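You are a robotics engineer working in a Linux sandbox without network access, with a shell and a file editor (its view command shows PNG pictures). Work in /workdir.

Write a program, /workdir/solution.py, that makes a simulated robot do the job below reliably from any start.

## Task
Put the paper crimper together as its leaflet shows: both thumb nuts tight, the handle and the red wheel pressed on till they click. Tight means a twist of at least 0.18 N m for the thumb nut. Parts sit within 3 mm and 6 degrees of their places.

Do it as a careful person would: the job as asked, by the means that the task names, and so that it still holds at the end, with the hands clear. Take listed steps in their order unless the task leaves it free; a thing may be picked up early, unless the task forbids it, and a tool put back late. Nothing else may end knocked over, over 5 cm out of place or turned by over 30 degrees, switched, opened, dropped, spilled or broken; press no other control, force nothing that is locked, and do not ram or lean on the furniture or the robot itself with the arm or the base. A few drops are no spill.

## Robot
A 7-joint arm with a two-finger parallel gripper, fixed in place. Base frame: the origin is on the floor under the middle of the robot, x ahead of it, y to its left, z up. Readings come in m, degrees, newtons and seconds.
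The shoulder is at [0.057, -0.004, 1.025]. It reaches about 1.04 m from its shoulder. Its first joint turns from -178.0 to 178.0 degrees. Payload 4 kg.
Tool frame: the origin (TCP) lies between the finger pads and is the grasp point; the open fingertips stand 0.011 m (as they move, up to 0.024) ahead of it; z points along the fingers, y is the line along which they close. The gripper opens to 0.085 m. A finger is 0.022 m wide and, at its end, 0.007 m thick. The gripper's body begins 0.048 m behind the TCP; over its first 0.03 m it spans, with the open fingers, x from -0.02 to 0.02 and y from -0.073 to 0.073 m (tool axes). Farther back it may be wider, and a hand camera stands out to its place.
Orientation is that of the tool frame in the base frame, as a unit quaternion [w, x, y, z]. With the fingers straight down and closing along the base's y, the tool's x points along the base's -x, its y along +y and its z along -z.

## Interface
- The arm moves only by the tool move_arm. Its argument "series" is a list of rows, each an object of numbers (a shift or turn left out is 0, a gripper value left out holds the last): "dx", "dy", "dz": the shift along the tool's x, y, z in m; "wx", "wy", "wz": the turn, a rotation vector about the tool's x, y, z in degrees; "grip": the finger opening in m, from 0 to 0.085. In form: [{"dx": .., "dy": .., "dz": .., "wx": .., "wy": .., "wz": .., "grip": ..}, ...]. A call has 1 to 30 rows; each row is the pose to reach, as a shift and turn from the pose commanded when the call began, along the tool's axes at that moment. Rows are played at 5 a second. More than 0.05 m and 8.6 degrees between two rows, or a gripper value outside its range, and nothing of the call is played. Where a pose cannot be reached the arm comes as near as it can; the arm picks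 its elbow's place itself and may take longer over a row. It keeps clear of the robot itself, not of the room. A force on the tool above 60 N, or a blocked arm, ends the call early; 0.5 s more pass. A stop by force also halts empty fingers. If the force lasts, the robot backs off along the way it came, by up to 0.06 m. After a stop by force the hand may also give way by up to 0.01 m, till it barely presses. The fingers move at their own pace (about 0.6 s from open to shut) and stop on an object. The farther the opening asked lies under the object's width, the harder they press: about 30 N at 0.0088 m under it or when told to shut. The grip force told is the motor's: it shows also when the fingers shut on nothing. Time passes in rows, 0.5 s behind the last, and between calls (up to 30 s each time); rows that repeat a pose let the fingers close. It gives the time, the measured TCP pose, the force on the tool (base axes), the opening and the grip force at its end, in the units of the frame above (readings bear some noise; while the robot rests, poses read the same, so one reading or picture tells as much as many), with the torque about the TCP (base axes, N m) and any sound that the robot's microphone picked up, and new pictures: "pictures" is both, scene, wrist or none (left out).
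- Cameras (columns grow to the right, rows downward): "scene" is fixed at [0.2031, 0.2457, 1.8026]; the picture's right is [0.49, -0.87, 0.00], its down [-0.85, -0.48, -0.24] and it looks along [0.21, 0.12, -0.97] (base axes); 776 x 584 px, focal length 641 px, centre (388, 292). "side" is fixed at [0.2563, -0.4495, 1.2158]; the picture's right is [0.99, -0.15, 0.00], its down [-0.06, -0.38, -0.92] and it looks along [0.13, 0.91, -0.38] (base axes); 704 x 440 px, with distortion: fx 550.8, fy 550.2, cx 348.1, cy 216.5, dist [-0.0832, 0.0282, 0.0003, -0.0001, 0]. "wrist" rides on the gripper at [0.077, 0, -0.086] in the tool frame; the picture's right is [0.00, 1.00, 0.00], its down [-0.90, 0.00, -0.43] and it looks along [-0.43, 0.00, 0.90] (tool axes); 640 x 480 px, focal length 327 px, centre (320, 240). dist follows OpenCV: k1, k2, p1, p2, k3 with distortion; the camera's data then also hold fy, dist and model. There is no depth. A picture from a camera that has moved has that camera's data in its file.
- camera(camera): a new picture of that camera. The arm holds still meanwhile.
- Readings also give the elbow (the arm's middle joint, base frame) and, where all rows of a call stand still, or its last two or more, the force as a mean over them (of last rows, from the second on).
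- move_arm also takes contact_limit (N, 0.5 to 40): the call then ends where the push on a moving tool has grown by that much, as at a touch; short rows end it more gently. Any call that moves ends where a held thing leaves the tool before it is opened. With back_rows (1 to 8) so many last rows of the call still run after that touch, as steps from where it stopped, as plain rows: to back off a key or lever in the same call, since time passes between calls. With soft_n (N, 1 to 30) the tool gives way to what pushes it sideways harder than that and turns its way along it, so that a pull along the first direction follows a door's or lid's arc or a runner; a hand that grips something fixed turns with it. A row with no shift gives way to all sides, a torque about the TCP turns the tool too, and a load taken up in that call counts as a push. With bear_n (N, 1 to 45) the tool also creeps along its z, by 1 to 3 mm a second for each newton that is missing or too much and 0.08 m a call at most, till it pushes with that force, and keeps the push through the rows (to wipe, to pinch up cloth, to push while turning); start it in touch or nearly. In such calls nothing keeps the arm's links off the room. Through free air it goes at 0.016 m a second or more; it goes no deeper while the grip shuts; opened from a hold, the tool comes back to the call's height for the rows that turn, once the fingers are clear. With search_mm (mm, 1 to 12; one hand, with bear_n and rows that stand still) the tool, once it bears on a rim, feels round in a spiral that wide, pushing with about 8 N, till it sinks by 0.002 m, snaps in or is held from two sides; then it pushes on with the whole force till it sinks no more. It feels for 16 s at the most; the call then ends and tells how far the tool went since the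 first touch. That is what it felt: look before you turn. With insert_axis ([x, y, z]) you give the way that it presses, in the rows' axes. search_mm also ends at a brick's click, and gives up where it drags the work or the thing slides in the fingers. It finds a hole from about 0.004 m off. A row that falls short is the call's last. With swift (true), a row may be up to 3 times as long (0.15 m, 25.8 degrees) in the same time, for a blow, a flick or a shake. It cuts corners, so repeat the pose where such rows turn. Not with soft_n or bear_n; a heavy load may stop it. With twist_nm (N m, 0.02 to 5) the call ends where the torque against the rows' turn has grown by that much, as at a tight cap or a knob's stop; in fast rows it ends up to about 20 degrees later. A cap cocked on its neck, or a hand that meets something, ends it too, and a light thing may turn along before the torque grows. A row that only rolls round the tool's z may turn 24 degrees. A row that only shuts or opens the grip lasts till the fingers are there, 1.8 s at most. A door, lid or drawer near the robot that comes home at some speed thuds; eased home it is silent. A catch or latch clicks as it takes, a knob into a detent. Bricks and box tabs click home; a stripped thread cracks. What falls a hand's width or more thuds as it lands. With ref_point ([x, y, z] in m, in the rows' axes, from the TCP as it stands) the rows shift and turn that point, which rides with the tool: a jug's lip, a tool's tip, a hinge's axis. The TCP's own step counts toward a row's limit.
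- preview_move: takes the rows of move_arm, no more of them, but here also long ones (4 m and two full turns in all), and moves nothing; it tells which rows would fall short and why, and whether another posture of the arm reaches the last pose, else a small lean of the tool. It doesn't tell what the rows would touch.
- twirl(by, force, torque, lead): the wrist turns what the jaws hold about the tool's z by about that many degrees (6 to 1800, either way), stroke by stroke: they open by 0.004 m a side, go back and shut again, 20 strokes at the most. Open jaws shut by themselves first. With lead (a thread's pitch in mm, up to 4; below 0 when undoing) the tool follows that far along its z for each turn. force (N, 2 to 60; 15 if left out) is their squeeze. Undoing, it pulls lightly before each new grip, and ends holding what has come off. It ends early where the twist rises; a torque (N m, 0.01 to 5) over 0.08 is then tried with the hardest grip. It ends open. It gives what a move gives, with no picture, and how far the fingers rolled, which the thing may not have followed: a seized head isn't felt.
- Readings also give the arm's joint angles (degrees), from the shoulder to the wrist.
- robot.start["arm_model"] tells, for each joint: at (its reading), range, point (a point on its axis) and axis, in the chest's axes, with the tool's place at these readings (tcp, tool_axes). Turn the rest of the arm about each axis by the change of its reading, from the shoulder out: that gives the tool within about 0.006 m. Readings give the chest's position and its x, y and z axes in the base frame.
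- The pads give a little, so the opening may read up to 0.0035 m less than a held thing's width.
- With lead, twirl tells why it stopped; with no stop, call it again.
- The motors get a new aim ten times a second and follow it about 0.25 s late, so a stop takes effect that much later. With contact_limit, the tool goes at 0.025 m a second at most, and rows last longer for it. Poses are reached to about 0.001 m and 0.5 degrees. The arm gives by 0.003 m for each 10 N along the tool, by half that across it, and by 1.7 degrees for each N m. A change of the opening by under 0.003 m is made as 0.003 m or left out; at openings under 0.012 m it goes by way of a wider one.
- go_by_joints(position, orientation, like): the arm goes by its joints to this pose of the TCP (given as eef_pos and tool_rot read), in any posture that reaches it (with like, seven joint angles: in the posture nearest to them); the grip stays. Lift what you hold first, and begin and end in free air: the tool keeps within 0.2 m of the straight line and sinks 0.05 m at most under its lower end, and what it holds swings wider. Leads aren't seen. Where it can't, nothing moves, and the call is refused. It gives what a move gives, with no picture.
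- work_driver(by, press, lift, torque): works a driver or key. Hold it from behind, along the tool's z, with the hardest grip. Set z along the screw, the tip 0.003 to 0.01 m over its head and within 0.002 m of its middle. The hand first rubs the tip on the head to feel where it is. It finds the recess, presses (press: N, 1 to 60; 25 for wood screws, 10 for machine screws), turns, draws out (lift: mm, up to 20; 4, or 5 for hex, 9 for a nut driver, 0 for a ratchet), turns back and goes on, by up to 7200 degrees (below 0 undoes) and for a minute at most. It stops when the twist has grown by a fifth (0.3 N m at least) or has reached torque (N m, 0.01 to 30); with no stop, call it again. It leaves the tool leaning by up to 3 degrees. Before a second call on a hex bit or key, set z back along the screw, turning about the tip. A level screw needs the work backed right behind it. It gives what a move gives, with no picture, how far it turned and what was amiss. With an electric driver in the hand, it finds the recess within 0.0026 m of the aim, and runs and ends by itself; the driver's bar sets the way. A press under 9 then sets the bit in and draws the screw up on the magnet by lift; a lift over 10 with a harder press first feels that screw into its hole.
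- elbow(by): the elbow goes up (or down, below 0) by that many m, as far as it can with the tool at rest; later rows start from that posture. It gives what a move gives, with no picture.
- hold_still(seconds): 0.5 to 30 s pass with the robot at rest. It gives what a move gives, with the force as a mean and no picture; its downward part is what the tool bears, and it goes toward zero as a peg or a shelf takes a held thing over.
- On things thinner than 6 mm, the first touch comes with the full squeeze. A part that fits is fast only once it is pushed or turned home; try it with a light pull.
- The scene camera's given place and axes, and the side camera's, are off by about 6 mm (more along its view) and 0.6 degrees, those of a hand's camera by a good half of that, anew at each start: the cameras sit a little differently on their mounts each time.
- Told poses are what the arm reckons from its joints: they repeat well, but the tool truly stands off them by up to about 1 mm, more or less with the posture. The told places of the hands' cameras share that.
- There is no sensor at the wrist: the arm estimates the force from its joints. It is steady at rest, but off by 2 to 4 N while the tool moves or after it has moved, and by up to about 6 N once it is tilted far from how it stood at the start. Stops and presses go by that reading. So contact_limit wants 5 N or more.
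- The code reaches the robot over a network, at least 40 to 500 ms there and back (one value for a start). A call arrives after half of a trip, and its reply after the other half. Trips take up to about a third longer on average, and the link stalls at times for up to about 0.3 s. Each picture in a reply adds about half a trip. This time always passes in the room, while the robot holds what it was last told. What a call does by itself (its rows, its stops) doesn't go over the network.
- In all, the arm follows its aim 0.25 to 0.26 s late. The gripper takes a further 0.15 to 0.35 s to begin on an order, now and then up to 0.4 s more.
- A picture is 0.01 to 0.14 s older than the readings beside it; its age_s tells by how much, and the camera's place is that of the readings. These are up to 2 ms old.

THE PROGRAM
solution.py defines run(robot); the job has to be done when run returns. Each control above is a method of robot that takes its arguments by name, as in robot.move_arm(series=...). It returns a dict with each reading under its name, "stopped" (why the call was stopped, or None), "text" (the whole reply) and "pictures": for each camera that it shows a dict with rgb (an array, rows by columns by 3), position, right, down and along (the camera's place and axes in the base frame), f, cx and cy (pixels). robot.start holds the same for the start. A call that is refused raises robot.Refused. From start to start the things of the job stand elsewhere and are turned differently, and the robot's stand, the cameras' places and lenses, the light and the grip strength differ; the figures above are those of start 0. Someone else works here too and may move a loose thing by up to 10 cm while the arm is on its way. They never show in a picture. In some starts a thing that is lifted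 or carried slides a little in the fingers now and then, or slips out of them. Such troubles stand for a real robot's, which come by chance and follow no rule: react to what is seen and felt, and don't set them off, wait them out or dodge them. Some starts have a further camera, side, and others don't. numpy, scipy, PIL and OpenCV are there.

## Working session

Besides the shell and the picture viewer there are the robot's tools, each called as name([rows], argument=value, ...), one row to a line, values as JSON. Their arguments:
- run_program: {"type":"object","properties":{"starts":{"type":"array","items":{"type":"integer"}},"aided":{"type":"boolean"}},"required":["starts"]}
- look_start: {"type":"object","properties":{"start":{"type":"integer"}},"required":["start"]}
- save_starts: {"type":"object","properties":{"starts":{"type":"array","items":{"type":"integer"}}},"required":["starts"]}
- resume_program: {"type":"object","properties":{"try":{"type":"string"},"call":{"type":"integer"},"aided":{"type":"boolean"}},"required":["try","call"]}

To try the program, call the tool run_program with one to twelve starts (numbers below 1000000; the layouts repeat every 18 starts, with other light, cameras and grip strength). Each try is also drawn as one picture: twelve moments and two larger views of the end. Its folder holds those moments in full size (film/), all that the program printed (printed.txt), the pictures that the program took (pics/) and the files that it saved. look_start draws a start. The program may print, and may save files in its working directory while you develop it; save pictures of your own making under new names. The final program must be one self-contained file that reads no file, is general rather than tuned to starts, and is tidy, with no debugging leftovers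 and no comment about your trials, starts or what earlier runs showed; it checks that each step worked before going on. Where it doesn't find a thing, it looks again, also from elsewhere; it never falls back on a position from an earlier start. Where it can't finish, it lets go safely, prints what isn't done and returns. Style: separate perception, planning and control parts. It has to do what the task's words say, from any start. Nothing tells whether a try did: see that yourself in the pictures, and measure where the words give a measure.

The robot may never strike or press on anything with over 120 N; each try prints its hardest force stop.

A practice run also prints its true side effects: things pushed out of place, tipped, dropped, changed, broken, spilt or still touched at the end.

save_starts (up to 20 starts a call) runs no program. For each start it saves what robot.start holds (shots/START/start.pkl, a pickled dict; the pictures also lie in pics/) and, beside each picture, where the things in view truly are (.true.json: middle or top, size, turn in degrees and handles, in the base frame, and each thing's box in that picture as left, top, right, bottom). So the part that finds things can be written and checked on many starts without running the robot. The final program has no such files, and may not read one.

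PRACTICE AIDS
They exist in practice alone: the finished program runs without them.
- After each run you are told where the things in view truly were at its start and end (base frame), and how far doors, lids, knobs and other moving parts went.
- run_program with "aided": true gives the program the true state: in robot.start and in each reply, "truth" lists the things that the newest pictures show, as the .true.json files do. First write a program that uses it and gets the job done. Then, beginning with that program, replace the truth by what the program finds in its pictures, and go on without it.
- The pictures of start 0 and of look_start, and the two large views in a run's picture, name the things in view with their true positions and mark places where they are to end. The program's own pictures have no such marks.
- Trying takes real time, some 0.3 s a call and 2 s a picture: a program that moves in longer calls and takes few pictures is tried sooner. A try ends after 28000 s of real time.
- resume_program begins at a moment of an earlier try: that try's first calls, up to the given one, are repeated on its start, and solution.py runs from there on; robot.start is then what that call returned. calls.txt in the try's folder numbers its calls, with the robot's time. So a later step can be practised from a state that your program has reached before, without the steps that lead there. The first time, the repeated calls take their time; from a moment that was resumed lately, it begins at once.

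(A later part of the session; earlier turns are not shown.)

```bash
cd /workdir && cat p/5_control.py p/6_job.py
```

```text
# ======================================================================================================================
# Control
# ======================================================================================================================

ROWS_A_SECOND = 5


class Setback(Exception):
    """A step went wrong in a way that another attempt may mend."""


def paced(waypoints, stride):
    """Poses along the waypoints, one for each row, that start and end gently."""
    legs = [max(shift / stride, twist / 8) for shift, twist in map(Pose.distance, waypoints[1:], waypoints)]
    marks = np.r_[0, np.cumsum(legs)]
    count = int(np.ceil(marks[-1])) + 2
    speeds = np.minimum(3, np.minimum(np.arange(1, count + 1), np.arange(count, 0, -1)))
    poses = []
    for mark in np.cumsum(speeds) / speeds.sum() * marks[-1]:
        leg = min(np.searchsorted(marks, mark, side="right"), len(legs)) - 1
        share = (mark - marks[leg]) / max(legs[leg], 1e-9)
        poses.append(waypoints[leg].nudged(share * waypoints[leg + 1].offset_from(waypoints[leg])))
    return poses


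class Arm:
    """The arm, its fingers, its camera, the part that it holds, and whether that part has been fastened."""

    def __init__(self, robot):
        self.robot, self.mount, self.load, self.fastened, self.bias = robot, CAMERA_MOUNT, None, False, np.zeros(3)
        self.read(robot.start)

    def read(self, reply):
        """Takes in a reply's readings. The told pose is refined by the camera's finer data."""
        w, x, y, z = reply["tool_rot"]
        self.reply, self.gap, self.force = reply, reply["opening"], np.array(reply["contact_force"])
        self.tool = Pose(reply["eef_pos"] + self.bias, Rotation.from_quat([x, y, z, w]).as_matrix())
        self.view, self.swivel, self.roll = None, reply["joint angles"][2], reply["joint angles"][6]
        for sound in re.findall(r"snap|click|pop", str(reply.get("heard"))):
            self.fastened = sound != "pop"
        if "wrist" in (reply.get("pictures") or {}):
            self.take(reply["pictures"]["wrist"])
        return reply

    def take(self, picture):
        self.view = View(picture, self.mount, self.gap)
        self.tool, self.bias = self.view.tool, self.view.tool.p - self.reply["eef_pos"]

    def overhead(self):
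        """The fixed camera's view."""
        return View(self.robot.camera(camera="scene")["pictures"]["scene"])

    def look(self):
        """The wrist camera's view from where the arm stands."""
        if self.view is None:
            self.take(self.robot.camera(camera="wrist")["pictures"]["wrist"])
        return self.view

    def holding(self):
        return self.load is not None and self.gap > self.load.width - 5 * MM

    def play(self, poses, gap=None, look=False, **options):
        """Plays poses as rows, in as many calls as it takes; tells what stopped the arm, if anything did."""
        origin = self.tool
        for first in range(0, len(poses), 30):
            rows = []
            for pose in poses[first:first + 30]:
                step = (origin.inv() @ pose).offset_from(Pose())
                rows.append(dict(zip(("dx", "dy", "dz", "wx", "wy", "wz"), np.r_[step[:3], np.degrees(step[3:])].tolist())))
            if gap is not None:
                rows[0]["grip"] = float(np.clip(gap, 0, FULL_OPENING))
            if look and first + 30 >= len(poses):
                options["pictures"] = "wrist"
            reply = self.read(self.robot.move_arm(series=rows, **options))
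            if self.load and not self.holding():
                raise Setback(f"the {self.load.kind.name} left the fingers")
            if reply["stopped"] or "out of reach" in reply["text"]:
                return reply["stopped"] or "out of reach"
            origin = poses[first + len(rows) - 1]
        return None

    def follow(self, waypoints, gap=None, look=False, stride=0.044):
        """Moves through free air."""
        poses = paced([self.tool] + waypoints, stride)
        stop = self.play(poses + poses[-1:] * look, gap, look)
        if stop and self.tool.distance(waypoints[-1])[0] > 0.006:
            raise Setback(f"the arm stopped short ({stop})")

    def change_posture(self, goal, joints):
        """Goes to a pose by the joints, in the posture nearest to the given angles."""
        x, y, z, w = Rotation.from_matrix(goal.R).as_quat().tolist()
        self.read(self.robot.go_by_joints(position=goal.p.tolist(), orientation=[w, x, y, z], like=joints.tolist()))
        log("posture", self.reply["joint angles"], joints, self.tool.distance(goal))

    def feel(self, legs, limit, look=False):
        """Moves straight to each leg's pose at its speed; tells whether the push on the tool grew by the limit."""
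        poses = [self.tool]
        for goal, speed in legs:
            start, (shift, twist) = poses[-1], goal.distance(poses[-1])
            count = int(np.ceil(max(shift * ROWS_A_SECOND / speed, twist / 4, 1)))
            poses += [start.nudged(goal.offset_from(start) * (k + 1) / count) for k in range(count)]
        return self.play(poses[1:], look=look, contact_limit=limit) is not None

    def grip(self, gap, look=False):
        self.play([self.tool] * 2, gap, look)

    def let_go(self, back, look=False):
        """Opens the fingers a little and draws the hand back."""
        gap, self.load = (self.load.width + 8 * MM if self.holding() else None), None
        self.play([self.tool] * 2 + paced([self.tool, within_reach(self.tool.shifted(back))], 0.025), gap, look)

    def shove(self, by):
        self.play([self.tool.shifted(by * share) for share in (1 / 3, 2 / 3, 1)])

    def press(self, way, depth, force):
        """Pushes along a way, harder step by step, till a click, the depth or the force is reached; then eases off."""
        start, idle, aimed = self.tool.p, self.force, 0
        while not self.fastened and (idle - self.force) @ way < force and (self.tool.p - start) @ way < depth and aimed < 0.04:
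            self.shove(3 * MM * way)
            aimed += 3 * MM
            log("press", aimed, (self.tool.p - start) * 1e3, self.force - idle, self.gap)
        self.shove(((self.tool.p - start) @ way - aimed) * way)

    def grope(self, way):
        """Feels round in a spiral for the hole or pin that the held part has missed, and pushes it in."""
        self.play([self.tool] * 3, bear_n=10, search_mm=4, insert_axis=(way @ self.tool.R).tolist())
        log("grope", self.reply.get("the tool went since the first touch"), self.force)

    def twirl(self, degrees, torque):
        """Screws the nut between the fingers on, or off; tells whether the torque was reached."""
        lead = np.sign(degrees) * THREAD_PITCH_MM
        stop = self.read(self.robot.twirl(by=degrees, lead=float(lead), torque=torque))["stopped"]
        log("twirl", self.tool.p * 1e3, self.gap, self.reply.get("fingers rolled"), self.force)
        if stop and "nothing" in stop:
            raise Setback("the nut isn't between the fingers")
        return bool(stop) and "torque asked" in stop

# ======================================================================================================================
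# The job
# ======================================================================================================================

ATTEMPTS = 8
NUT_TORQUE = 0.3
PRESS_FORCE = 36
OTHER_SPOTS = [(0, -0.08, 0), (0.17, 0.03, 0), (-0.17, 0.03, 0), (0.25, -0.15, 0), (0.42, 0, 0), (-0.35, -0.1, 0)]


class Job:
    def __init__(self, robot):
        self.arm, self.scene, self.troubles = Arm(robot), Scene(), (Setback, robot.Refused)

    # ---- getting about

    def travel(self, goal, gap=None, look=True):
        arm = self.arm
        waypoints = route(arm.tool, arm.roll, goal, Obstacles(self.scene), max(gap or 0, arm.gap), arm.load)
        arm.follow(waypoints[1:], gap, look, stride=0.03 if arm.load else 0.044)
        log("travel", np.array(self.arm.reply["joint angles"]), joint_angles(goal), np.array(self.arm.tool.distance(goal)) * (1e3, 1))

    def raise_elbow(self):
        """Brings an elbow that stands far to one side upright, as the planning takes it to be."""
        arm = self.arm
        if abs(arm.swivel) > 60:
            arm.follow([within_reach(arm.tool.shifted(max(LOOKOUT_HEIGHT - arm.tool.p[2], 0.01) * Z))])
            goal = lookout(joint_angles(arm.tool)[0], arm.roll)
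            arm.change_posture(goal, joint_angles(goal))

    def look_at(self, target, distance, heading=None):
        """The view of a target from an easy pose, at least so far off; the present view where there is none."""
        for more in (0, 0.04, 0.08):
            pose = viewpoint(target, distance + more, self.arm.roll, Obstacles(self.scene), heading)
            if pose is not None:
                self.travel(pose, FULL_OPENING)
                break
        return self.arm.look()

    def look_round(self, target, distance, angles=(-60, 60)):
        """Views of a target from several sides, beginning with the side that the wrist is turned to."""
        inward = np.degrees(np.arctan2(*(SHOULDER - target)[1::-1]))
        return [self.look_at(target, distance, inward + angle) for angle in np.copysign(1, self.arm.roll) * np.array(angles)]

    def look_at_seat(self, seat):
        return self.look_round((self.scene.frame.pose @ seat.pose).p, 0.22)

    # ---- finding things

    def sight_frame(self):
        """The frame's rough pose, from the fixed camera or the wrist's, with the arm swung aside if need be."""
        middle = np.array([0.3, 0.1, BENCH])
        for azimuth in (None, -45, 0, 45, 90):
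            if azimuth is not None:
                self.travel(lookout(azimuth, self.arm.roll), FULL_OPENING)
            for camera in (self.arm.overhead, self.arm.look):
                pose = find_frame(camera(), middle, 0.7, self.scene.seated)
                if pose:
                    return pose
        raise Setback("the frame wasn't found")

    def survey(self):
        """Measures the frame's pose and the camera's place on the hand, and finds the trays and the loose parts."""
        arm, scene = self.arm, self.scene
        self.raise_elbow()
        for lost in (scene.frame is None, True):
            if lost:
                scene.place_frame(self.sight_frame())
            views = self.look_round(scene.frame.centre, 0.27, (-90, 0, 90))
            spots = sorted(scene.tray_spots(), key=lambda spot: np.linalg.norm(spot - arm.tool.p))
            views += [self.look_at(spot, 0.36) for spot in spots]
            pose, mount, quality = measure_frame(scene.frame.pose, arm.mount, views, scene.seated)
            log("frame", pose.p * 1e3, pose.yaw, "mount", mount.offset_from(CAMERA_MOUNT) * 1e3, quality)
            if quality > 0.6:
                arm.mount = mount
                scene.place_frame(pose)
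                scene.restock([*zip(views[3:], spots), *((view, pose.p) for view in views[:3])])
                for t in self.scene.trays + self.scene.loose: log("  seen", t.kind.name, t.centre * 1e3, round(t.pose.yaw), t.pose.R[2], round(t.quality, 2))
                return
        raise Setback("the frame's pose stays unsure")

    def inspect(self, kind, place, yaw):
        log("inspect", place * 1e3, yaw)
        if self.scene.missing(kind):
            self.scene.identify(kind, self.look_round(place, 0.15 + kind.shape.radius), place, yaw)

    def hunt(self, kind, first):
        """Searches for the missing parts of a kind wherever and however they may lie, beginning at a first place."""
        scene, inspected = self.scene, []
        for spot in [first, *(scene.frame.pose @ OTHER_SPOTS), *scene.tray_spots()]:
            if not scene.missing(kind):
                break
            spot = np.r_[spot[:2], BENCH + 0.02]
            for place, yaw in scene.strays(kind, self.look_round(spot, 0.3), spot)[:3]:
                if all(np.linalg.norm(place - other) > 0.015 for other in inspected):
                    inspected.append(place)
                    self.inspect(kind, place, yaw)

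    def take_stock(self, seat):
        """Looks at everything anew after a setback; a seat's parts that aren't where they lay are searched for."""
        scene, kind, here = self.scene, seat.kind, self.arm.tool.p
        before = [thing.pose for thing in scene.loose if thing.kind is kind]
        self.free_hand()
        self.survey()
        moved = [t for t in scene.loose if t.kind is kind and all(kind.misfit(t.pose, pose) > 8 * MM for pose in before)]
        scene.loose = [thing for thing in scene.loose if thing not in moved]
        for thing in moved:
            self.inspect(kind, thing.centre, thing.pose.yaw)
        if scene.missing(kind):
            thing = scene.at_seat(seat, self.look_at_seat(seat))
            log("guide", thing.quality, (thing.pose.p - (scene.frame.pose @ seat.pose).p) * 1e3)
            if thing.quality > 0.55 and scene.is_new(thing):
                scene.note(thing)
        self.hunt(kind, here)

    # ---- picking up

    def choose(self, seat):
        """The loose part that is easiest to bring to a seat, and the grasp for it. One that lies askew goes first."""
        things = [thing for thing in self.scene.loose if thing.kind is seat.kind]
        for regrips in (False, True):
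            plans = [(plan_move(self.scene, thing, seat, regrips or bool(thing.views)), thing) for thing in things]
            costs = [grasp.cost + 3 * np.linalg.norm(thing.centre - self.arm.tool.p) - 20 * bool(thing.views)
                     + 5 * ramp(-thing.quality, -0.7, -0.45) if grasp else np.inf for grasp, thing in plans]
            if min(costs, default=np.inf) < (np.inf if regrips else 2.4 * REGRIP_COST):
                return plans[np.argmin(costs)]
        self.scene.loose = [thing for thing in self.scene.loose if thing not in things]
        raise Setback("it can't be gripped" if things else "it wasn't found")

    def fetch(self, seat):
        """Takes up a part for a seat, once two looks agree on how it lies."""
        for _ in range(4):
            grasp, thing = self.choose(seat)
            log("grasp", grasp.cost, grasp.direct, grasp.guided, "lean", lean(grasp.source @ grasp.hand), lean(grasp.target @ grasp.hand), grasp.grip.width)
            self.travel(hover_pose(grasp, thing.kind, Obstacles(self.scene)), grasp.gap)
            thing = self.scene.confirm(thing, self.arm.look())
            if thing is None:
                raise Setback("it isn't where it was")
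            pose = thing.kind.nearest_twin(thing.pose, grasp.source)
            shift, twist = pose.distance(grasp.source)
            log("hover", thing.kind.name, thing.centre * 1e3, thing.quality, shift, twist, len(thing.views))
            if shift < 6 * MM and twist < 8:
                grasp.source = pose
                return self.pick(thing, grasp)
        raise Setback("its pose stays unsure")

    def reach_for(self, thing, grasp):
        """Lowers the open fingers round a part, and measures it once more from there."""
        arm, kind, above, others = self.arm, thing.kind, self.arm.look(), self.scene.things()
        goal = grasp.source @ grasp.hand
        heights = (arm.tool.p[2] - goal.p[2]) * Z, grasp.back
        arm.follow([within_reach(goal.shifted(up)) for up in heights], stride=0.02)
        arm.feel([(goal, 0.025)], 10, look=True)
        if arm.tool.distance(goal)[0] > 4 * MM:
            raise Setback("the fingers met something")
        pose = fit(kind.shape, grasp.source, [arm.look()], LYING, others, (8, 5, 3, 2))
        log("down", (arm.tool.p - goal.p) * 1e3, (pose.p - grasp.source.p) * 1e3, rate(kind, pose, arm.look(), others))
        if not Outline(kind.shape, pose, arm.look(), others).scant and rate(kind, pose, arm.look(), others) < 0.35:
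            raise Setback("it isn't between the fingers")
        if kind.misfit(pose, grasp.source) < 3 * MM:
            tilt = 2 if thing.views else 0.15
            pose = fit(kind.shape, pose, [above, arm.look()], stiffness((5, 5, 1.5), (tilt, tilt, 5)), others, (3, 2, 2))
        log("both", (pose.p - grasp.source.p) * 1e3)
        thing.pose = grasp.source = kind.nearest_twin(pose, grasp.source)
        goal = grasp.source @ grasp.hand
        if np.greater(arm.tool.distance(goal), (1.3 * MM, 2)).any():
            arm.feel([(goal, 0.015)], 10)

    def pick(self, thing, grasp):
        """Grips a part and lifts it, unless it is to go on into its seat from where it is."""
        arm = self.arm
        self.scene.loose.remove(thing)
        self.scene.gripped.append(grasp.source @ grasp.hand)
        self.reach_for(thing, grasp)
        arm.grip(grasp.grip.width - 12 * MM, look=True)
        log("closed", arm.gap, arm.reply["grasp_force"], arm.force)
        if not -3.5 * MM < arm.gap - grasp.grip.width < 1.8 * MM:
            arm.grip(grasp.gap)
            raise Setback("the grip missed it or caught something else too")
        arm.load = Load(thing, grasp, arm.gap, arm.look(), self.scene.things())
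        if not grasp.guided:
            self.draw_out(grasp.back, 0.025, 20)

    def draw_out(self, by, speed, limit):
        """Draws the load clear with a light pull; one that doesn't come is let go."""
        if self.arm.feel([(within_reach(self.arm.tool.shifted(by)), speed)], limit):
            self.arm.let_go(np.zeros(3))
            raise Setback("it is caught on something")
        self.arm.fastened = False

    def set_down(self, goal, flat=None):
        """Lays the held part down, with the tool at a pose or as near above it as the part lets it come. A part that
        is propped on its end there is then lowered to a flat pose."""
        arm, load = self.arm, self.arm.load
        self.travel(goal.shifted(0.03 * Z), look=False)
        arm.feel([(goal.shifted(-1.5 * MM * Z), 0.015)], 8)
        if flat:
            log("propped", arm.tool.p * 1e3, arm.force)
            arm.feel([(pose, 0.025) for pose in laying_over(arm.tool, load)], 25, look=True)
            log("laid", arm.tool.p * 1e3, arm.force, lean(arm.tool))
        self.scene.note(Thing(load.kind, flat or arm.tool @ load.pose))
        arm.let_go(0.05 * Z)

    # ---- putting in

    def way(self, seat):
        return self.scene.frame.pose.R @ seat.way

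    def tool_for(self, seat, back):
        """The tool's pose that holds the load so far back from its seat."""
        load = self.arm.load
        target = seat.kind.nearest_twin(self.scene.aim() @ seat.pose, load.grasp.target)
        return target.shifted(-back * self.way(seat)) @ load.pose.inv()

    def remaining(self, seat):
        return float((self.tool_for(seat, 0).p - self.arm.tool.p) @ self.way(seat))

    def align(self, seat):
        """Brings the load just before its seat, by the camera's sight of both."""
        arm = self.arm
        for _ in range(4):
            if not arm.load.track(arm.look(), self.scene.things()):
                raise Setback("it has slid too far in the fingers")
            quality = self.scene.track_frame(arm.look(), [Thing(seat.kind, arm.tool @ arm.load.pose)])
            goal = self.tool_for(seat, seat.travel + 5 * MM)
            log("align", self.scene.frame.pose.p * 1e3, self.scene.frame.pose.yaw, quality, (goal.p - arm.tool.p) * 1e3, goal.distance(arm.tool)[1], arm.force)
            if 0 < quality < 0.35:
                raise Setback("the frame isn't where it was")
            if np.less(goal.distance(arm.tool), (1.3 * MM, 1)).all():
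                break
            arm.follow([goal], look=True, stride=0.008)

    def enter(self, seat):
        """Slides the load in as far as it goes freely; tells whether it got there, and straight."""
        arm, mouth = self.arm, seat.travel - 4 * MM
        free = seat.snug + (0 if arm.load.grasp.guided else seat.short)
        legs = [(seat.travel + 5 * MM, 0.003), (mouth, 0.01), (min(free + 5 * MM, mouth), 0.024), (free - MM, 0.012)]
        arm.feel([(self.tool_for(seat, back), speed) for back, speed in legs if back < self.remaining(seat) + 2 * MM],
                 9, look=seat.kind.long)
        log("enter", (self.remaining(seat) - free) * 1e3, arm.force)
        if self.remaining(seat) > free + 3 * MM:
            arm.grope(self.way(seat))
        if seat.kind.long:
            arm.load.track(arm.look(), self.scene.things())
        goal = self.tool_for(seat, np.clip(self.remaining(seat), 0, free))
        misfit = seat.kind.misfit(arm.tool @ arm.load.pose, goal @ arm.load.pose)
        log("entered", misfit * 1e3, (arm.tool.p - goal.p) * 1e3)
        return misfit < (4.5 if seat.kind.long else 3) * MM

    def press_on(self, seat):
        """Presses the load home; tells whether it clicked or else holds against a light pull."""
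        arm, way = self.arm, self.way(seat)
        if not arm.fastened:
            arm.press(way, seat.snug + 6 * MM, PRESS_FORCE)
        arm.fastened = arm.fastened or arm.feel([(arm.tool.shifted(-8 * MM * way), 0.01)], 10)
        return arm.fastened

    def screw_down(self, seat):
        """Screws the nut on till it is tight; where it gets tight too high up, it is eased back and run on again."""
        arm, place = self.arm, (self.scene.frame.pose @ seat.pose).p
        stance = np.r_[arm.tool.p[:2], place[2] + fingertip(arm.gap) + 5.5 * MM]
        arm.load = None
        for _ in range(12):
            if arm.twirl(600, NUT_TORQUE):
                nut = self.scene.at_seat(seat, [arm.look()])
                log("tight", (nut.pose.p[2] - place[2]) * 1e3, nut.quality)
                arm.fastened = nut.pose.p[2] - place[2] < 3 * MM or nut.quality < 0.5
                if arm.fastened:
                    return
                arm.twirl(-360, 2 * NUT_TORQUE)
            arm.feel([(Pose(stance, arm.tool.R), 0.01)], 8)
        raise Setback("it doesn't get tight")

    def insert(self, seat):
        if not self.arm.load.grasp.guided:
            self.travel(self.tool_for(seat, seat.travel + 0.02))
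        for _ in range(3):
            if self.remaining(seat) > seat.travel:
                self.align(seat)
            if self.enter(seat):
                if seat.kind is NUT:
                    return self.screw_down(seat)
                if not seat.snug or self.press_on(seat):
                    return None
            self.draw_out((self.remaining(seat) - seat.travel - 0.012) * self.way(seat), 0.015, 12)
        raise Setback("it doesn't go in")

    def sits_right(self, seat, views):
        self.scene.track_frame(views[-1], [Thing(seat.kind, self.scene.frame.pose @ seat.pose)])
        thing = self.scene.at_seat(seat, views)
        log("seated", thing.quality, self.scene.is_home(seat, thing), (thing.pose.p - (self.scene.frame.pose @ seat.pose).p) * 1e3)
        return thing.quality > 0.4 and self.scene.is_home(seat, thing)

    # ---- the whole

    def mount(self, seat):
        """Brings a part to its seat, with new grips on the way where it needs them, and sees that it sits right."""
        arm, scene = self.arm, self.scene
        for thing in scene.loose:
            if scene.is_home(seat, thing) and (arm.fastened or not seat.snug):
                return scene.loose.remove(thing)
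        for _ in range(4):
            self.fetch(seat)
            checkpoint(self, seat.name + " held")
            if arm.load.grasp.direct:
                break
            self.set_down(arm.load.grasp.target @ arm.load.pose.inv(), arm.load.grasp.flat)
        else:
            raise Setback("it can't be turned the right way")
        self.insert(seat)
        arm.let_go(-(min(seat.travel, 0.02) + 0.025) * self.way(seat), look=True)
        if seat.snug and not arm.fastened:
            raise Setback("it has come loose again")
        if not (self.sits_right(seat, [arm.look()]) or self.sits_right(seat, self.look_at_seat(seat))):
            raise Setback("it doesn't sit right")

    def free_hand(self):
        """Puts back what the hand still holds, if that came from a tray and is free, and lifts the hand."""
        arm = self.arm
        if arm.holding() and not arm.load.grasp.guided:
            self.draw_out(0.02 * Z, 0.025, 15)
            self.set_down(arm.load.grasp.source @ arm.load.grasp.hand)
        else:
            arm.let_go(0.05 * Z)

    def fill(self, seat):
        """Mounts a seat's part, taking stock after each setback; tells whether it is done."""
        self.arm.fastened = False
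        for attempt in range(ATTEMPTS):
            try:
                if attempt:
                    self.take_stock(seat)
                elif self.scene.frame is None:
                    self.survey()
                checkpoint(self, seat.name)
                self.mount(seat)
                return True
            except self.troubles as trouble:
                print(f"{seat.name}: {trouble}")
                log("SETBACK", trouble, self.arm.tool.p * 1e3)
                checkpoint(self, seat.name + " setback")
        return False

    def withdraw(self):
        """Ends with the hand empty and clear of the work."""
        try:
            self.free_hand()
            if self.scene.frame:
                self.look_at(self.scene.frame.centre, 0.3)
        except self.troubles:
            self.arm.let_go(0.05 * Z)

    def work(self):
        for seat in itertools.takewhile(self.fill, SEATS[len(self.scene.seated):]):
            self.scene.seated.append(seat)
        self.withdraw()
        left = [seat.name for seat in SEATS if seat not in self.scene.seated]
        print("Not mounted: " + ", ".join(left) if left else "The crimper is put together.")


def run(robot):
    Job(robot).work()
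```

```bash
cd /workdir && cat v/t28.py && cat v/t4.py && cat dev/build.py dev/wrap.py
```

```text
exec(open('/workdir/v/t4.py').read().split("if __name__")[0])
def case(seed):
    rng=np.random.default_rng(seed); d=int(rng.integers(100,118)); sc=scene_of(d)
    k=int(rng.integers(13)); seat=SEATS[k]; kind=seat.kind
    if len(sc.trays)<2:
        have=[t.kind for t in sc.trays]
        for tk,sp in zip(TRAYS,TRAY_SPOTS):
            if tk not in have: sc.trays.append(Thing(tk,sc.frame.pose@Pose(sp)))
    for s in SEATS[:k+1]:
        c=[t for t in sc.loose if t.kind is s.kind]
        if c: src=c[0]; sc.loose.remove(c[0])
        elif s is seat: return None
    sc.seated=SEATS[:k]
    for _ in range(200):
        r=int(rng.integers(len(kind.rests))); a=rng.random()**.6
        p=src.centre+a*((sc.frame.pose@seat.pose).p-src.centre)+rng.normal(0,.035,3)
        fl=sc.floors(kind,p); fl=[f for f in fl if f!=BENCH+TRAY_RIM or kind is not BRIDGE][0]
        th=Thing(kind,kind.resting(kind.rests[r],rng.random()*360,p,fl))
        pts=th.pose@kind.shape.skin(.003)
        if all(o.kind.shape.distance(o.pose.inv()@pts).min()>-.0003 for o in sc.things()+[sc.leaflet()]): break
    else: return None
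    sc.loose.append(th); return d,sc,seat,th,r
def chain(sc,th,seat):
    out=[]
    for n in range(5):
        g=plan_move(sc,th,seat,True)
        if g is None: return out+['NONE']
        out.append('%.1f%s'%(g.cost,'P' if g.flat else ''))
        if g.direct: return out
        th.pose=g.flat or g.target
    return out+['LOOP']
if __name__=='__main__':
  for seed in range(int(sys.argv[1]),int(sys.argv[2])):
    c=case(seed)
    if c is None: continue
    d,sc,seat,th,r=c; t0=time.time(); loc=sc.frame.pose.inv()@th.centre; yaw=th.pose.yaw-sc.frame.pose.yaw; foot=th.foot
    out=chain(sc,th,seat)
    print(seed,d%18,seat.name,'rest',r,(loc*1e3).round(),'floor %.0f'%((foot-BENCH)*1e3),round(yaw),out,'%.0fs'%(time.time()-t0),flush=True)
exec(open('/workdir/v/lib.py').read())
NAMES={k.name:k for k in PARTS+TRAYS}
def scene_of(d):
    sc=Scene(); T=truth(d)
    FR={0:[.41,.495,0],1:[.375,.46,0],2:[.445,.46,0],4:[.41,.495,0],5:[.49,.11,0],6:[.269,.495,0],7:[.375,.53,0],8:[.304,.53,0],9:[.481,.495,0],10:[.375,.46,0],11:[.481,.495,0],12:[.516,.46,0],13:[.375,.46,0],14:[.375,.53,0],16:[.304,.46,0],17:[.41,.354,0],3:[.49,0,0],15:[.41,.46,0]}
    f=[t['centre'] for t in T if t['name']=='crimper frame']
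    f=f[0] if f else FR[d%18]
    sc.place_frame(Pose(f[:2]+[BENCH],turn(Z,-90 if d%18 in(3,5) else -45)))
    for t in T:
        k=NAMES.get(t['name'])
        if k is None: continue
        rest=LEVEL
        if k is HANDLE and t['foot_top_z'][1]-t['foot_top_z'][0]<.02: rest=ON_SIDE
        if k is BLOCK and t['foot_top_z'][1]-t['foot_top_z'][0]>.023: rest=ON_SIDE
        yaw=t['yaw']+(90 if k in(FLUTED,RUBBER) else 0)
        th=Thing(k,k.resting(rest,yaw,np.array(t['centre']),t['foot_top_z'][0]))
        if k in TRAYS: th.pose=k.nearest_twin(th.pose,sc.frame.pose)
        (sc.trays if k in TRAYS else sc.loose).append(th)
    return sc
def desc(tool): return 'lean%2.0f q%s'%(lean(tool),joint_angles(tool)[3:].round().astype(int))
def show(name,g,t0):
    bite=(g.hand.p-g.grip.centre)@g.hand.R[:,2]+fingertip(g.grip.width)
    print('%-26s %s cost %.1f w%2.0f bite %.0f gap %.0f pick %s place %s %.1fs'%(name,'  ' if g.direct else '>>',g.cost,g.grip.width*1e3,bite*1e3,g.gap*1e3,desc(g.source@g.hand),desc(g.target@g.hand),time.time()-t0))
if __name__=='__main__':
  only=os.environ.get('ONLY','').split(',')
  for d in map(int,sys.argv[1:]):
    sc=scene_of(d); print('--',d)
    for seat in SEATS:
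        c=[t for t in sc.loose if t.kind is seat.kind]
        if c:
            th=c[0]
            for n in range(4):
                if not any(o in seat.name for o in only): break
                t0=time.time(); g=plan_move(sc,th,seat,True)
                if g is None: print('%-26s NONE'%seat.name, th.centre, '%.1fs'%(time.time()-t0)); break
                if n or not g.direct or g.cost>float(os.environ.get('MIN',0)): show(seat.name,g,t0)
                if g.direct: break
                th.pose=g.target
            sc.loose.remove(th)
        sc.seated.append(seat)
"build.py [try call] [entry-file]: development build of solution.py"
import sys,glob,pickle
a=sys.argv[1:]; state=None; base=0; entry='_ENTRY = lambda job: job.work()\n'
if a and a[-1].endswith('.py'): entry=open(a.pop()).read()
if a:
    d=glob.glob('/workdir/runs/%03d_start%s'%(int(a[0].split('_')[0]),(a[0].split('_')+['*'])[1]))[0]; L=pickle.load(open(d+'/log.pkl','rb')); base=int(a[1])
    k=max(m for m in L['marks'] if m<=base); print('resume',d,base,L['marks'][k][0],k); state=L['marks'][k][1]
src=''.join(open(f).read() for f in sorted(glob.glob('/workdir/p/[1-9]*.py')))
open('/workdir/solution.py','w').write(src+open('/workdir/dev/wrap.py').read()+f'_STATE = {state!r}\n_BASE = {base}\n'+entry)


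# ---- development wrapper
import pickle, base64, zlib, time, io, traceback
np.set_printoptions(precision=2, suppress=True, linewidth=200)
_calls = []
def log(*a):
    with open('log.txt', 'a') as f: print('[%d]' % (len(_calls) + _BASE), *[round(x, 4) if isinstance(x, float) else x for x in a], file=f)
_NAMED = {}
for _i, _o in enumerate([FRAME] + TRAYS + PARTS + SEATS + [g for k in PARTS for g in k.grips]): _NAMED[_i] = _o
def _enc(o):
    for i, n in _NAMED.items():
        if o is n: return ('named', i)
    if isinstance(o, (Pose, Thing, Scene, Grasp, Load)): return ('obj', type(o).__name__, _enc({k: [] if k == 'views' else v for k, v in o.__dict__.items()}))
    if isinstance(o, dict): return ('dict', [(_enc(k), _enc(v)) for k, v in o.items()])
    if isinstance(o, (list, tuple)): return ('list', [_enc(v) for v in o])
    if isinstance(o, np.ndarray): return ('arr', o.tolist())
    if isinstance(o, np.generic): return ('raw', o.item())
    return ('raw', o)
def _dec(e):
    if e[0] == 'named': return _NAMED[e[1]]
    if e[0] == 'obj':
        o = object.__new__(globals()[e[1]]); o.__dict__.update(_dec(e[2])); return o
    if e[0] == 'dict': return {_dec(k): _dec(v) for k, v in e[1]}
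    if e[0] == 'list': return [_dec(v) for v in e[1]]
    if e[0] == 'arr': return np.array(e[1])
    return e[1]
_marks = {}
def checkpoint(job, name):
    log('=====', name, job.arm.reply['clock'], job.arm.reply['joint angles'])
    _marks[len(_calls) + _BASE] = (name, _enc([{k: v for k, v in job.__dict__.items() if k not in ('robot', 'arm', 'troubles')}, {k: getattr(job.arm, k) for k in ('mount', 'bias', 'fastened', 'load')}]))
class _Logged:
    def __init__(s, robot): s._r = robot; s.start = robot.start; s.Refused = robot.Refused
    def __getattr__(s, name):
        def call(**kw):
            try: out = getattr(s._r, name)(**kw)
            except s._r.Refused as e:
                log('REFUSED', name, e); _calls.append((name, kw, str(e))); raise
            _calls.append((name, kw, out))
            t = out['text']
            if out['stopped']: log('STOP', name, out['stopped'][:110])
            for l in t.split('\n'):
                if 'out of reach' in l or 'sound' in l or 'heard' in l or 'click' in l or 'thud' in l: log('  !', l)
            return out
        return call
def _pack(o):
    if isinstance(o, dict): return {k: int(v[::7, ::7].astype(int).sum()) if k == 'rgb' else _pack(v) for k, v in o.items()}
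    return o
def run(robot):
    r = _Logged(robot)
    try:
        job = Job(r)
        if _STATE:
            d, a = _dec(_STATE); job.__dict__.update(d); job.arm.__dict__.update(a); job.arm.read(r.start)
        _ENTRY(job)
    except Exception:
        print(traceback.format_exc())
    finally:
        log('end; cpu', time.process_time())
        if type(robot).__name__ != 'Replay':
            pickle.dump(dict(start=_pack(dict(robot.start)), calls=[(n, k, _pack(o if isinstance(o, str) else dict(o))) for n, k, o in _calls], marks=_marks, base=_BASE, state=_STATE), open('log.pkl', 'wb'))
```

```bash
cd /workdir && cp -r p p_ctx5 && cat v/ed.py && sed -n '/^class Load/,/^class Scene/p' p/3_perception.py && cat /tmp/a.txt /tmp/b.txt | grep NONE | awk '{print}' | head -100 | cut -c1-130
```

```text
def sub(f,a,b,n=1):
    f={'G':'1_geometry','K':'2_kit','P':'3_perception','L':'4_planning','C':'5_control','J':'6_job'}.get(f,f); f=f if '/' in f else '/workdir/p/%s.py'%f
    s=open(f).read(); assert s.count(a)>=1,(f,a); assert n==0 or s.count(a)==1,(s.count(a),a); open(f,'w').write(s.replace(a,b))
def between(f,a,b,new):
    f={'G':'1_geometry','K':'2_kit','P':'3_perception','L':'4_planning','C':'5_control','J':'6_job'}[f]; f='/workdir/p/%s.py'%f
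    s=open(f).read(); i=s.index(a); j=s.index(b,i) if b else len(s); open(f,'w').write(s[:i]+new+s[j:])
class Load:
    """A part in the fingers, with its pose in the tool frame. The wrist camera follows how it slides from there."""

    def __init__(self, thing, grasp, width, view, others):
        self.kind, self.grasp, self.width = thing.kind, grasp, width
        pose, grip = view.tool.inv() @ thing.pose, grasp.grip
        closing = pose.R @ grip.closing
        R = swing(closing, Y * np.sign(closing[1])) @ pose.R
        squared = Pose((pose @ grip.centre) * (1, 0, 1) - R @ grip.centre, R)
        self.pose, _ = self.measure(view, squared, (1, 0.15, 0.2), (0.3, 0.7, 0.3), others)
        self.image, self.quality = self.measure(view, self.pose, (2, 0.3, 2), (0.7, 3, 0.7), others)
        self.taken = self.image.inv() @ self.pose

    def measure(self, view, start, shift_mm, turn_degrees, others):
        """The pose, in the tool frame, that fits a view best near a start, and how well it does."""
        start = view.tool @ start
        belief = stiffness(shift_mm, turn_degrees, view.tool.R, start.R @ self.grasp.grip.centre)
        pose = fit(self.kind.shape, start, [view], belief, others, (6, 4, 3, 2, 2))
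        return view.tool.inv() @ self.kind.nearest_twin(pose, start), rate(self.kind, pose, view, others)

    def slides(self, view, others):
        """The likeliest poses that it may have slid and swung to between the pads."""
        shifts = (grid(0.016 * X, 0.012 * Z, 0.7 * MM) + 0.004 * Z) @ view.tool.R.T
        pivot = Pose(self.image @ self.grasp.grip.centre)
        swung = [view.tool @ pivot @ Pose(R=turn(Y, angle)) @ pivot.inv() @ self.image for angle in range(-44, 45, 4)]
        tried = sorted((best_shift(self.kind, pose, view, shifts, others) for pose in swung), key=lambda t: -t[0])
        return [view.tool.inv() @ pose for _, pose in tried[:4]]

    def track(self, view, others):
        """Follows it in a view, if another pose suits that clearly better; tells whether it was seen well."""
        still = rate(self.kind, view.tool @ self.image, view, others)
        starts = [self.image] + (self.slides(view, others) if still < 0.75 * self.quality else [])
        image, quality = max((self.measure(view, start, (2, 0.3, 2), (0.7, 4, 0.7), others) for start in starts),
                             key=lambda fitted: fitted[1] - 10 * self.kind.misfit(fitted[0], self.image))
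        slid = quality > max(still + 0.15 + 10 * self.kind.misfit(image, self.image), 0.8 * self.quality)
        log("load", self.kind.name, (self.pose @ self.grasp.grip.centre - self.grasp.hand.inv() @ self.grasp.grip.centre) * 1e3, "SLID" if slid else "slide", (image @ self.grasp.grip.centre - self.image @ self.grasp.grip.centre) * 1e3, np.degrees(image.offset_from(self.image)[3:]), "q", np.array([self.quality, still, quality]))
        if slid:
            self.image, self.pose = image, image @ self.taken
        return slid or still > 0.5 * self.quality


class Scene:
1 0 upper left bearing block rest 2 [112. -59.  13.] floor 0 -17 ['NONE'] 5s
4 5 red wheel rest 1 [265. -66.  17.] floor 4 262 ['NONE'] 7s
12 3 lower left bearing block rest 2 [ 36. -32.  25.] floor 12 -29 ['NONE'] 5s
13 8 carrying handle rest 2 [351. -97.  22.] floor 4 -22 ['NONE'] 5s
14 12 right thumb nut rest 1 [ 78. -90.   8.] floor 0 -41 ['NONE'] 4s
15 8 left thumb nut rest 1 [109.  37.   8.] floor 0 213 ['NONE'] 4s
20 8 lower left bearing block rest 1 [-119.   -3.   10.] floor 0 142 ['NONE'] 9s
21 15 right thumb nut rest 1 [ 238. -136.   12.] floor 4 -73 ['NONE'] 5s
22 5 lower right bearing block rest 1 [150. -82.  10.] floor 0 37 ['NONE'] 5s
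23 10 left thumb nut rest 1 [ 125. -154.    8.] floor 0 118 ['NONE'] 5s
24 16 lower right bearing block rest 2 [ 82. -50.  25.] floor 12 0 ['NONE'] 5s
28 3 carrying handle rest 2 [316. -33.  22.] floor 4 -83 ['NONE'] 2s
29 8 fluted roller rest 0 [-64.  68.  30.] floor 12 35 ['NONE'] 6s
30 11 lower left bearing block rest 1 [ 90. -63.  22.] floor 12 -83 ['NONE'] 10s
34 11 fluted roller rest 0 [-118.   -9.   18.] floor 0 93 ['NONE'] 4s
35 11 lower right bearing block rest 1 [ 78. -44.  22.] floor 12 -106 ['NONE'] 7s
37 12 left thumb nut rest 1 [250. -77.  12.] floor 4 38 ['NONE'] 3s
38 14 upper left bearing block rest 0 [-12. -37.  22.] floor 12 71 ['NONE'] 8s
40 2 left thumb nut rest 0 [-15. -29.  20.] floor 12 216 ['NONE'] 6s
42 11 right thumb nut rest 1 [175. -22.  12.] floor 4 -41 ['NONE'] 4s
45 8 upper right bearing block rest 1 [ 93. -51.  22.] floor 12 -13 ['NONE'] 5s
47 11 left thumb nut rest 1 [  58. -159.    8.] floor 0 117 ['NONE'] 4s
48 12 rubber roller rest 0 [-122.   35.   18.] floor 0 -88 ['NONE'] 5s
50 6 right thumb nut rest 2 [105. -33.  13.] floor 0 68 ['NONE'] 4s
53 5 fluted roller rest 0 [-23. -27.  30.] floor 12 91 ['NONE'] 6s
58 1 lower right bearing block rest 1 [  96. -121.   10.] floor 0 155 ['NONE'] 6s
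59 6 upper right bearing block rest 2 [ 236. -152.   17.] floor 4 47 ['NONE'] 5s
60 13 lower right bearing block rest 1 [ 116. -184.   10.] floor 0 34 ['NONE'] 6s
68 0 upper left bearing block rest 2 [-20. -39.  25.] floor 12 -45 ['NONE'] 5s
69 10 upper right bearing block rest 1 [ 117. -100.   10.] floor 0 126 ['NONE'] 6s
70 3 lower right bearing block rest 2 [ 216. -103.   17.] floor 4 214 ['NONE'] 6s
71 9 lower left bearing block rest 1 [  43. -104.   10.] floor 0 181 ['NONE'] 5s
72 9 right thumb nut rest 1 [ 264. -157.   12.] floor 4 -109 ['NONE'] 4s
76 2 right thumb nut rest 1 [125.  31.   8.] floor 0 -113 ['NONE'] 5s
77 11 right thumb nut rest 1 [ 209. -106.   12.] floor 4 -27 ['NONE'] 4s
79 11 carrying handle rest 2 [ 118. -114.   18.] floor 0 -106 ['NONE'] 2s
81 11 rubber roller rest 0 [-122.   16.   18.] floor 0 91 ['NONE'] 6s
82 4 red wheel rest 1 [254. -26.  17.] floor 4 126 ['NONE'] 7s
84 3 left thumb nut rest 1 [  85. -129.    8.] floor 0 -73 ['NONE'] 4s
85 4 fluted roller rest 0 [-11.  12.  30.] floor 12 79 ['NONE'] 6s
89 7 upper right bearing block rest 1 [107. -98.  10.] floor 0 163 ['NONE'] 5s
91 5 lower left bearing block rest 2 [-40. -32.  25.] floor 12 31 ['NONE'] 8s
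93 9 red wheel rest 1 [194.  21.  17.] floor 4 35 ['NONE'] 7s
94 10 lower left bearing block rest 1 [128. -62.  10.] floor 0 103 ['NONE'] 10s
96 6 left thumb nut rest 2 [   6. -114.   13.] floor 0 78 ['NONE'] 4s
102 17 front feed table rest 2 [112. -16.  23.] floor 0 -94 ['NONE'] 8s
103 1 lower right bearing block rest 0 [ 15. -57.  22.] floor 12 -49 ['NONE'] 8s
104 4 right thumb nut rest 1 [277. -35.  12.] floor 4 -50 ['NONE'] 5s
200 10 bridge plate rest 0 [-4.  5. 20.] floor 12 -98 ['NONE'] 3s
201 15 red wheel rest 1 [136.   4.  17.] floor 4 -114 ['NONE'] 11s
202 13 lower right bearing block rest 1 [129.   5.  10.] floor 0 -35 ['NONE'] 6s
203 15 right thumb nut rest 1 [156. -96.  12.] floor 4 88 ['NONE'] 4s
207 11 lower left bearing block rest 2 [20. 43. 25.] floor 12 114 ['NONE'] 10s
209 4 lower left bearing block rest 2 [111. -59.  13.] floor 0 81 ['NONE'] 5s
210 14 left thumb nut rest 2 [ 75. -42.  24.] floor 12 17 ['NONE'] 4s
214 10 back feed table rest 2 [11. 50. 35.] floor 12 25 ['NONE'] 4s
216 9 carrying handle rest 2 [188. -78.  22.] floor 4 -59 ['NONE'] 2s
217 5 carrying handle rest 2 [ 296. -102.   22.] floor 4 137 ['NONE'] 1s
222 17 lower right bearing block rest 1 [ 36. -59.  22.] floor 12 -115 ['NONE'] 7s
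224 6 upper right bearing block rest 1 [ 75. -66.  22.] floor 12 137 ['NONE'] 5s
225 7 upper right bearing block rest 1 [ 55. -27.  22.] floor 12 189 ['NONE'] 5s
233 11 back feed table rest 2 [87. 74. 35.] floor 12 5 ['NONE'] 4s
235 4 upper left bearing block rest 2 [251. -13.  17.] floor 4 -14 ['NONE'] 5s
239 6 fluted roller rest 0 [ -2. -32.  30.] floor 12 113 ['NONE'] 6s
242 5 back feed table rest 2 [-3. 54. 35.] floor 12 -30 ['NONE'] 6s
244 9 back feed table rest 2 [116.  -7.  23.] floor 0 -79 ['NONE'] 6s
246 4 lower left bearing block rest 1 [ 3. 32. 22.] floor 12 -12 ['NONE'] 5s
247 15 left thumb nut rest 0 [-33. -68.  20.] floor 12 -130 ['NONE'] 7s
252 7 upper right bearing block rest 2 [116. -11.  13.] floor 0 -40 ['NONE'] 5s
253 2 lower left bearing block rest 1 [187. -13.  14.] floor 4 -78 ['NONE'] 6s
255 13 right thumb nut rest 1 [126. -52.   8.] floor 0 6 ['NONE'] 3s
256 17 left thumb nut rest 2 [-80. -40.  24.] floor 12 125 ['NONE'] 5s
257 5 left thumb nut rest 1 [ 60. -93.   8.] floor 0 87 ['NONE'] 4s
258 1 lower right bearing block rest 2 [ 77. -48.  25.] floor 12 -99 ['NONE'] 7s
261 0 lower right bearing block rest 1 [ 28. -69.  22.] floor 12 -114 ['NONE'] 6s
262 5 right thumb nut rest 1 [ 93. -23.  20.] floor 12 211 ['NONE'] 4s
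266 17 front feed table rest 2 [284.   2.  27.] floor 4 -91 ['NONE'] 6s
268 4 red wheel rest 1 [284.  42.  17.] floor 4 -83 ['NONE'] 6s
269 8 lower right bearing block rest 1 [  90. -123.   10.] floor 0 51 ['NONE'] 6s
270 2 rubber roller rest 0 [-64.  70.  30.] floor 12 212 ['NONE'] 7s
271 9 right thumb nut rest 2 [ 89. -94.  13.] floor 0 145 ['NONE'] 4s
274 1 red wheel rest 0 [82. 68. 25.] floor 12 86 ['NONE'] 10s
276 3 right thumb nut rest 1 [114. -48.   8.] floor 0 250 ['NONE'] 4s
278 1 left thumb nut rest 1 [109. -94.   8.] floor 0 -48 ['NONE'] 5s
280 16 red wheel rest 1 [136. -17.  13.] floor 0 165 ['NONE'] 8s
283 12 left thumb nut rest 2 [ 82. -65.  24.] floor 12 8 ['NONE'] 4s
287 8 carrying handle rest 2 [119. -50.  18.] floor 0 -88 ['NONE'] 6s
288 14 left thumb nut rest 1 [ 204. -103.   12.] floor 4 58 ['NONE'] 5s
289 3 right thumb nut rest 1 [  99. -119.    8.] floor 0 142 ['NONE'] 4s
290 14 rubber roller rest 0 [-21. -66.  30.] floor 12 208 ['NONE'] 10s
292 9 left thumb nut rest 0 [  8. -29.  20.] floor 12 -57 ['NONE'] 6s
```

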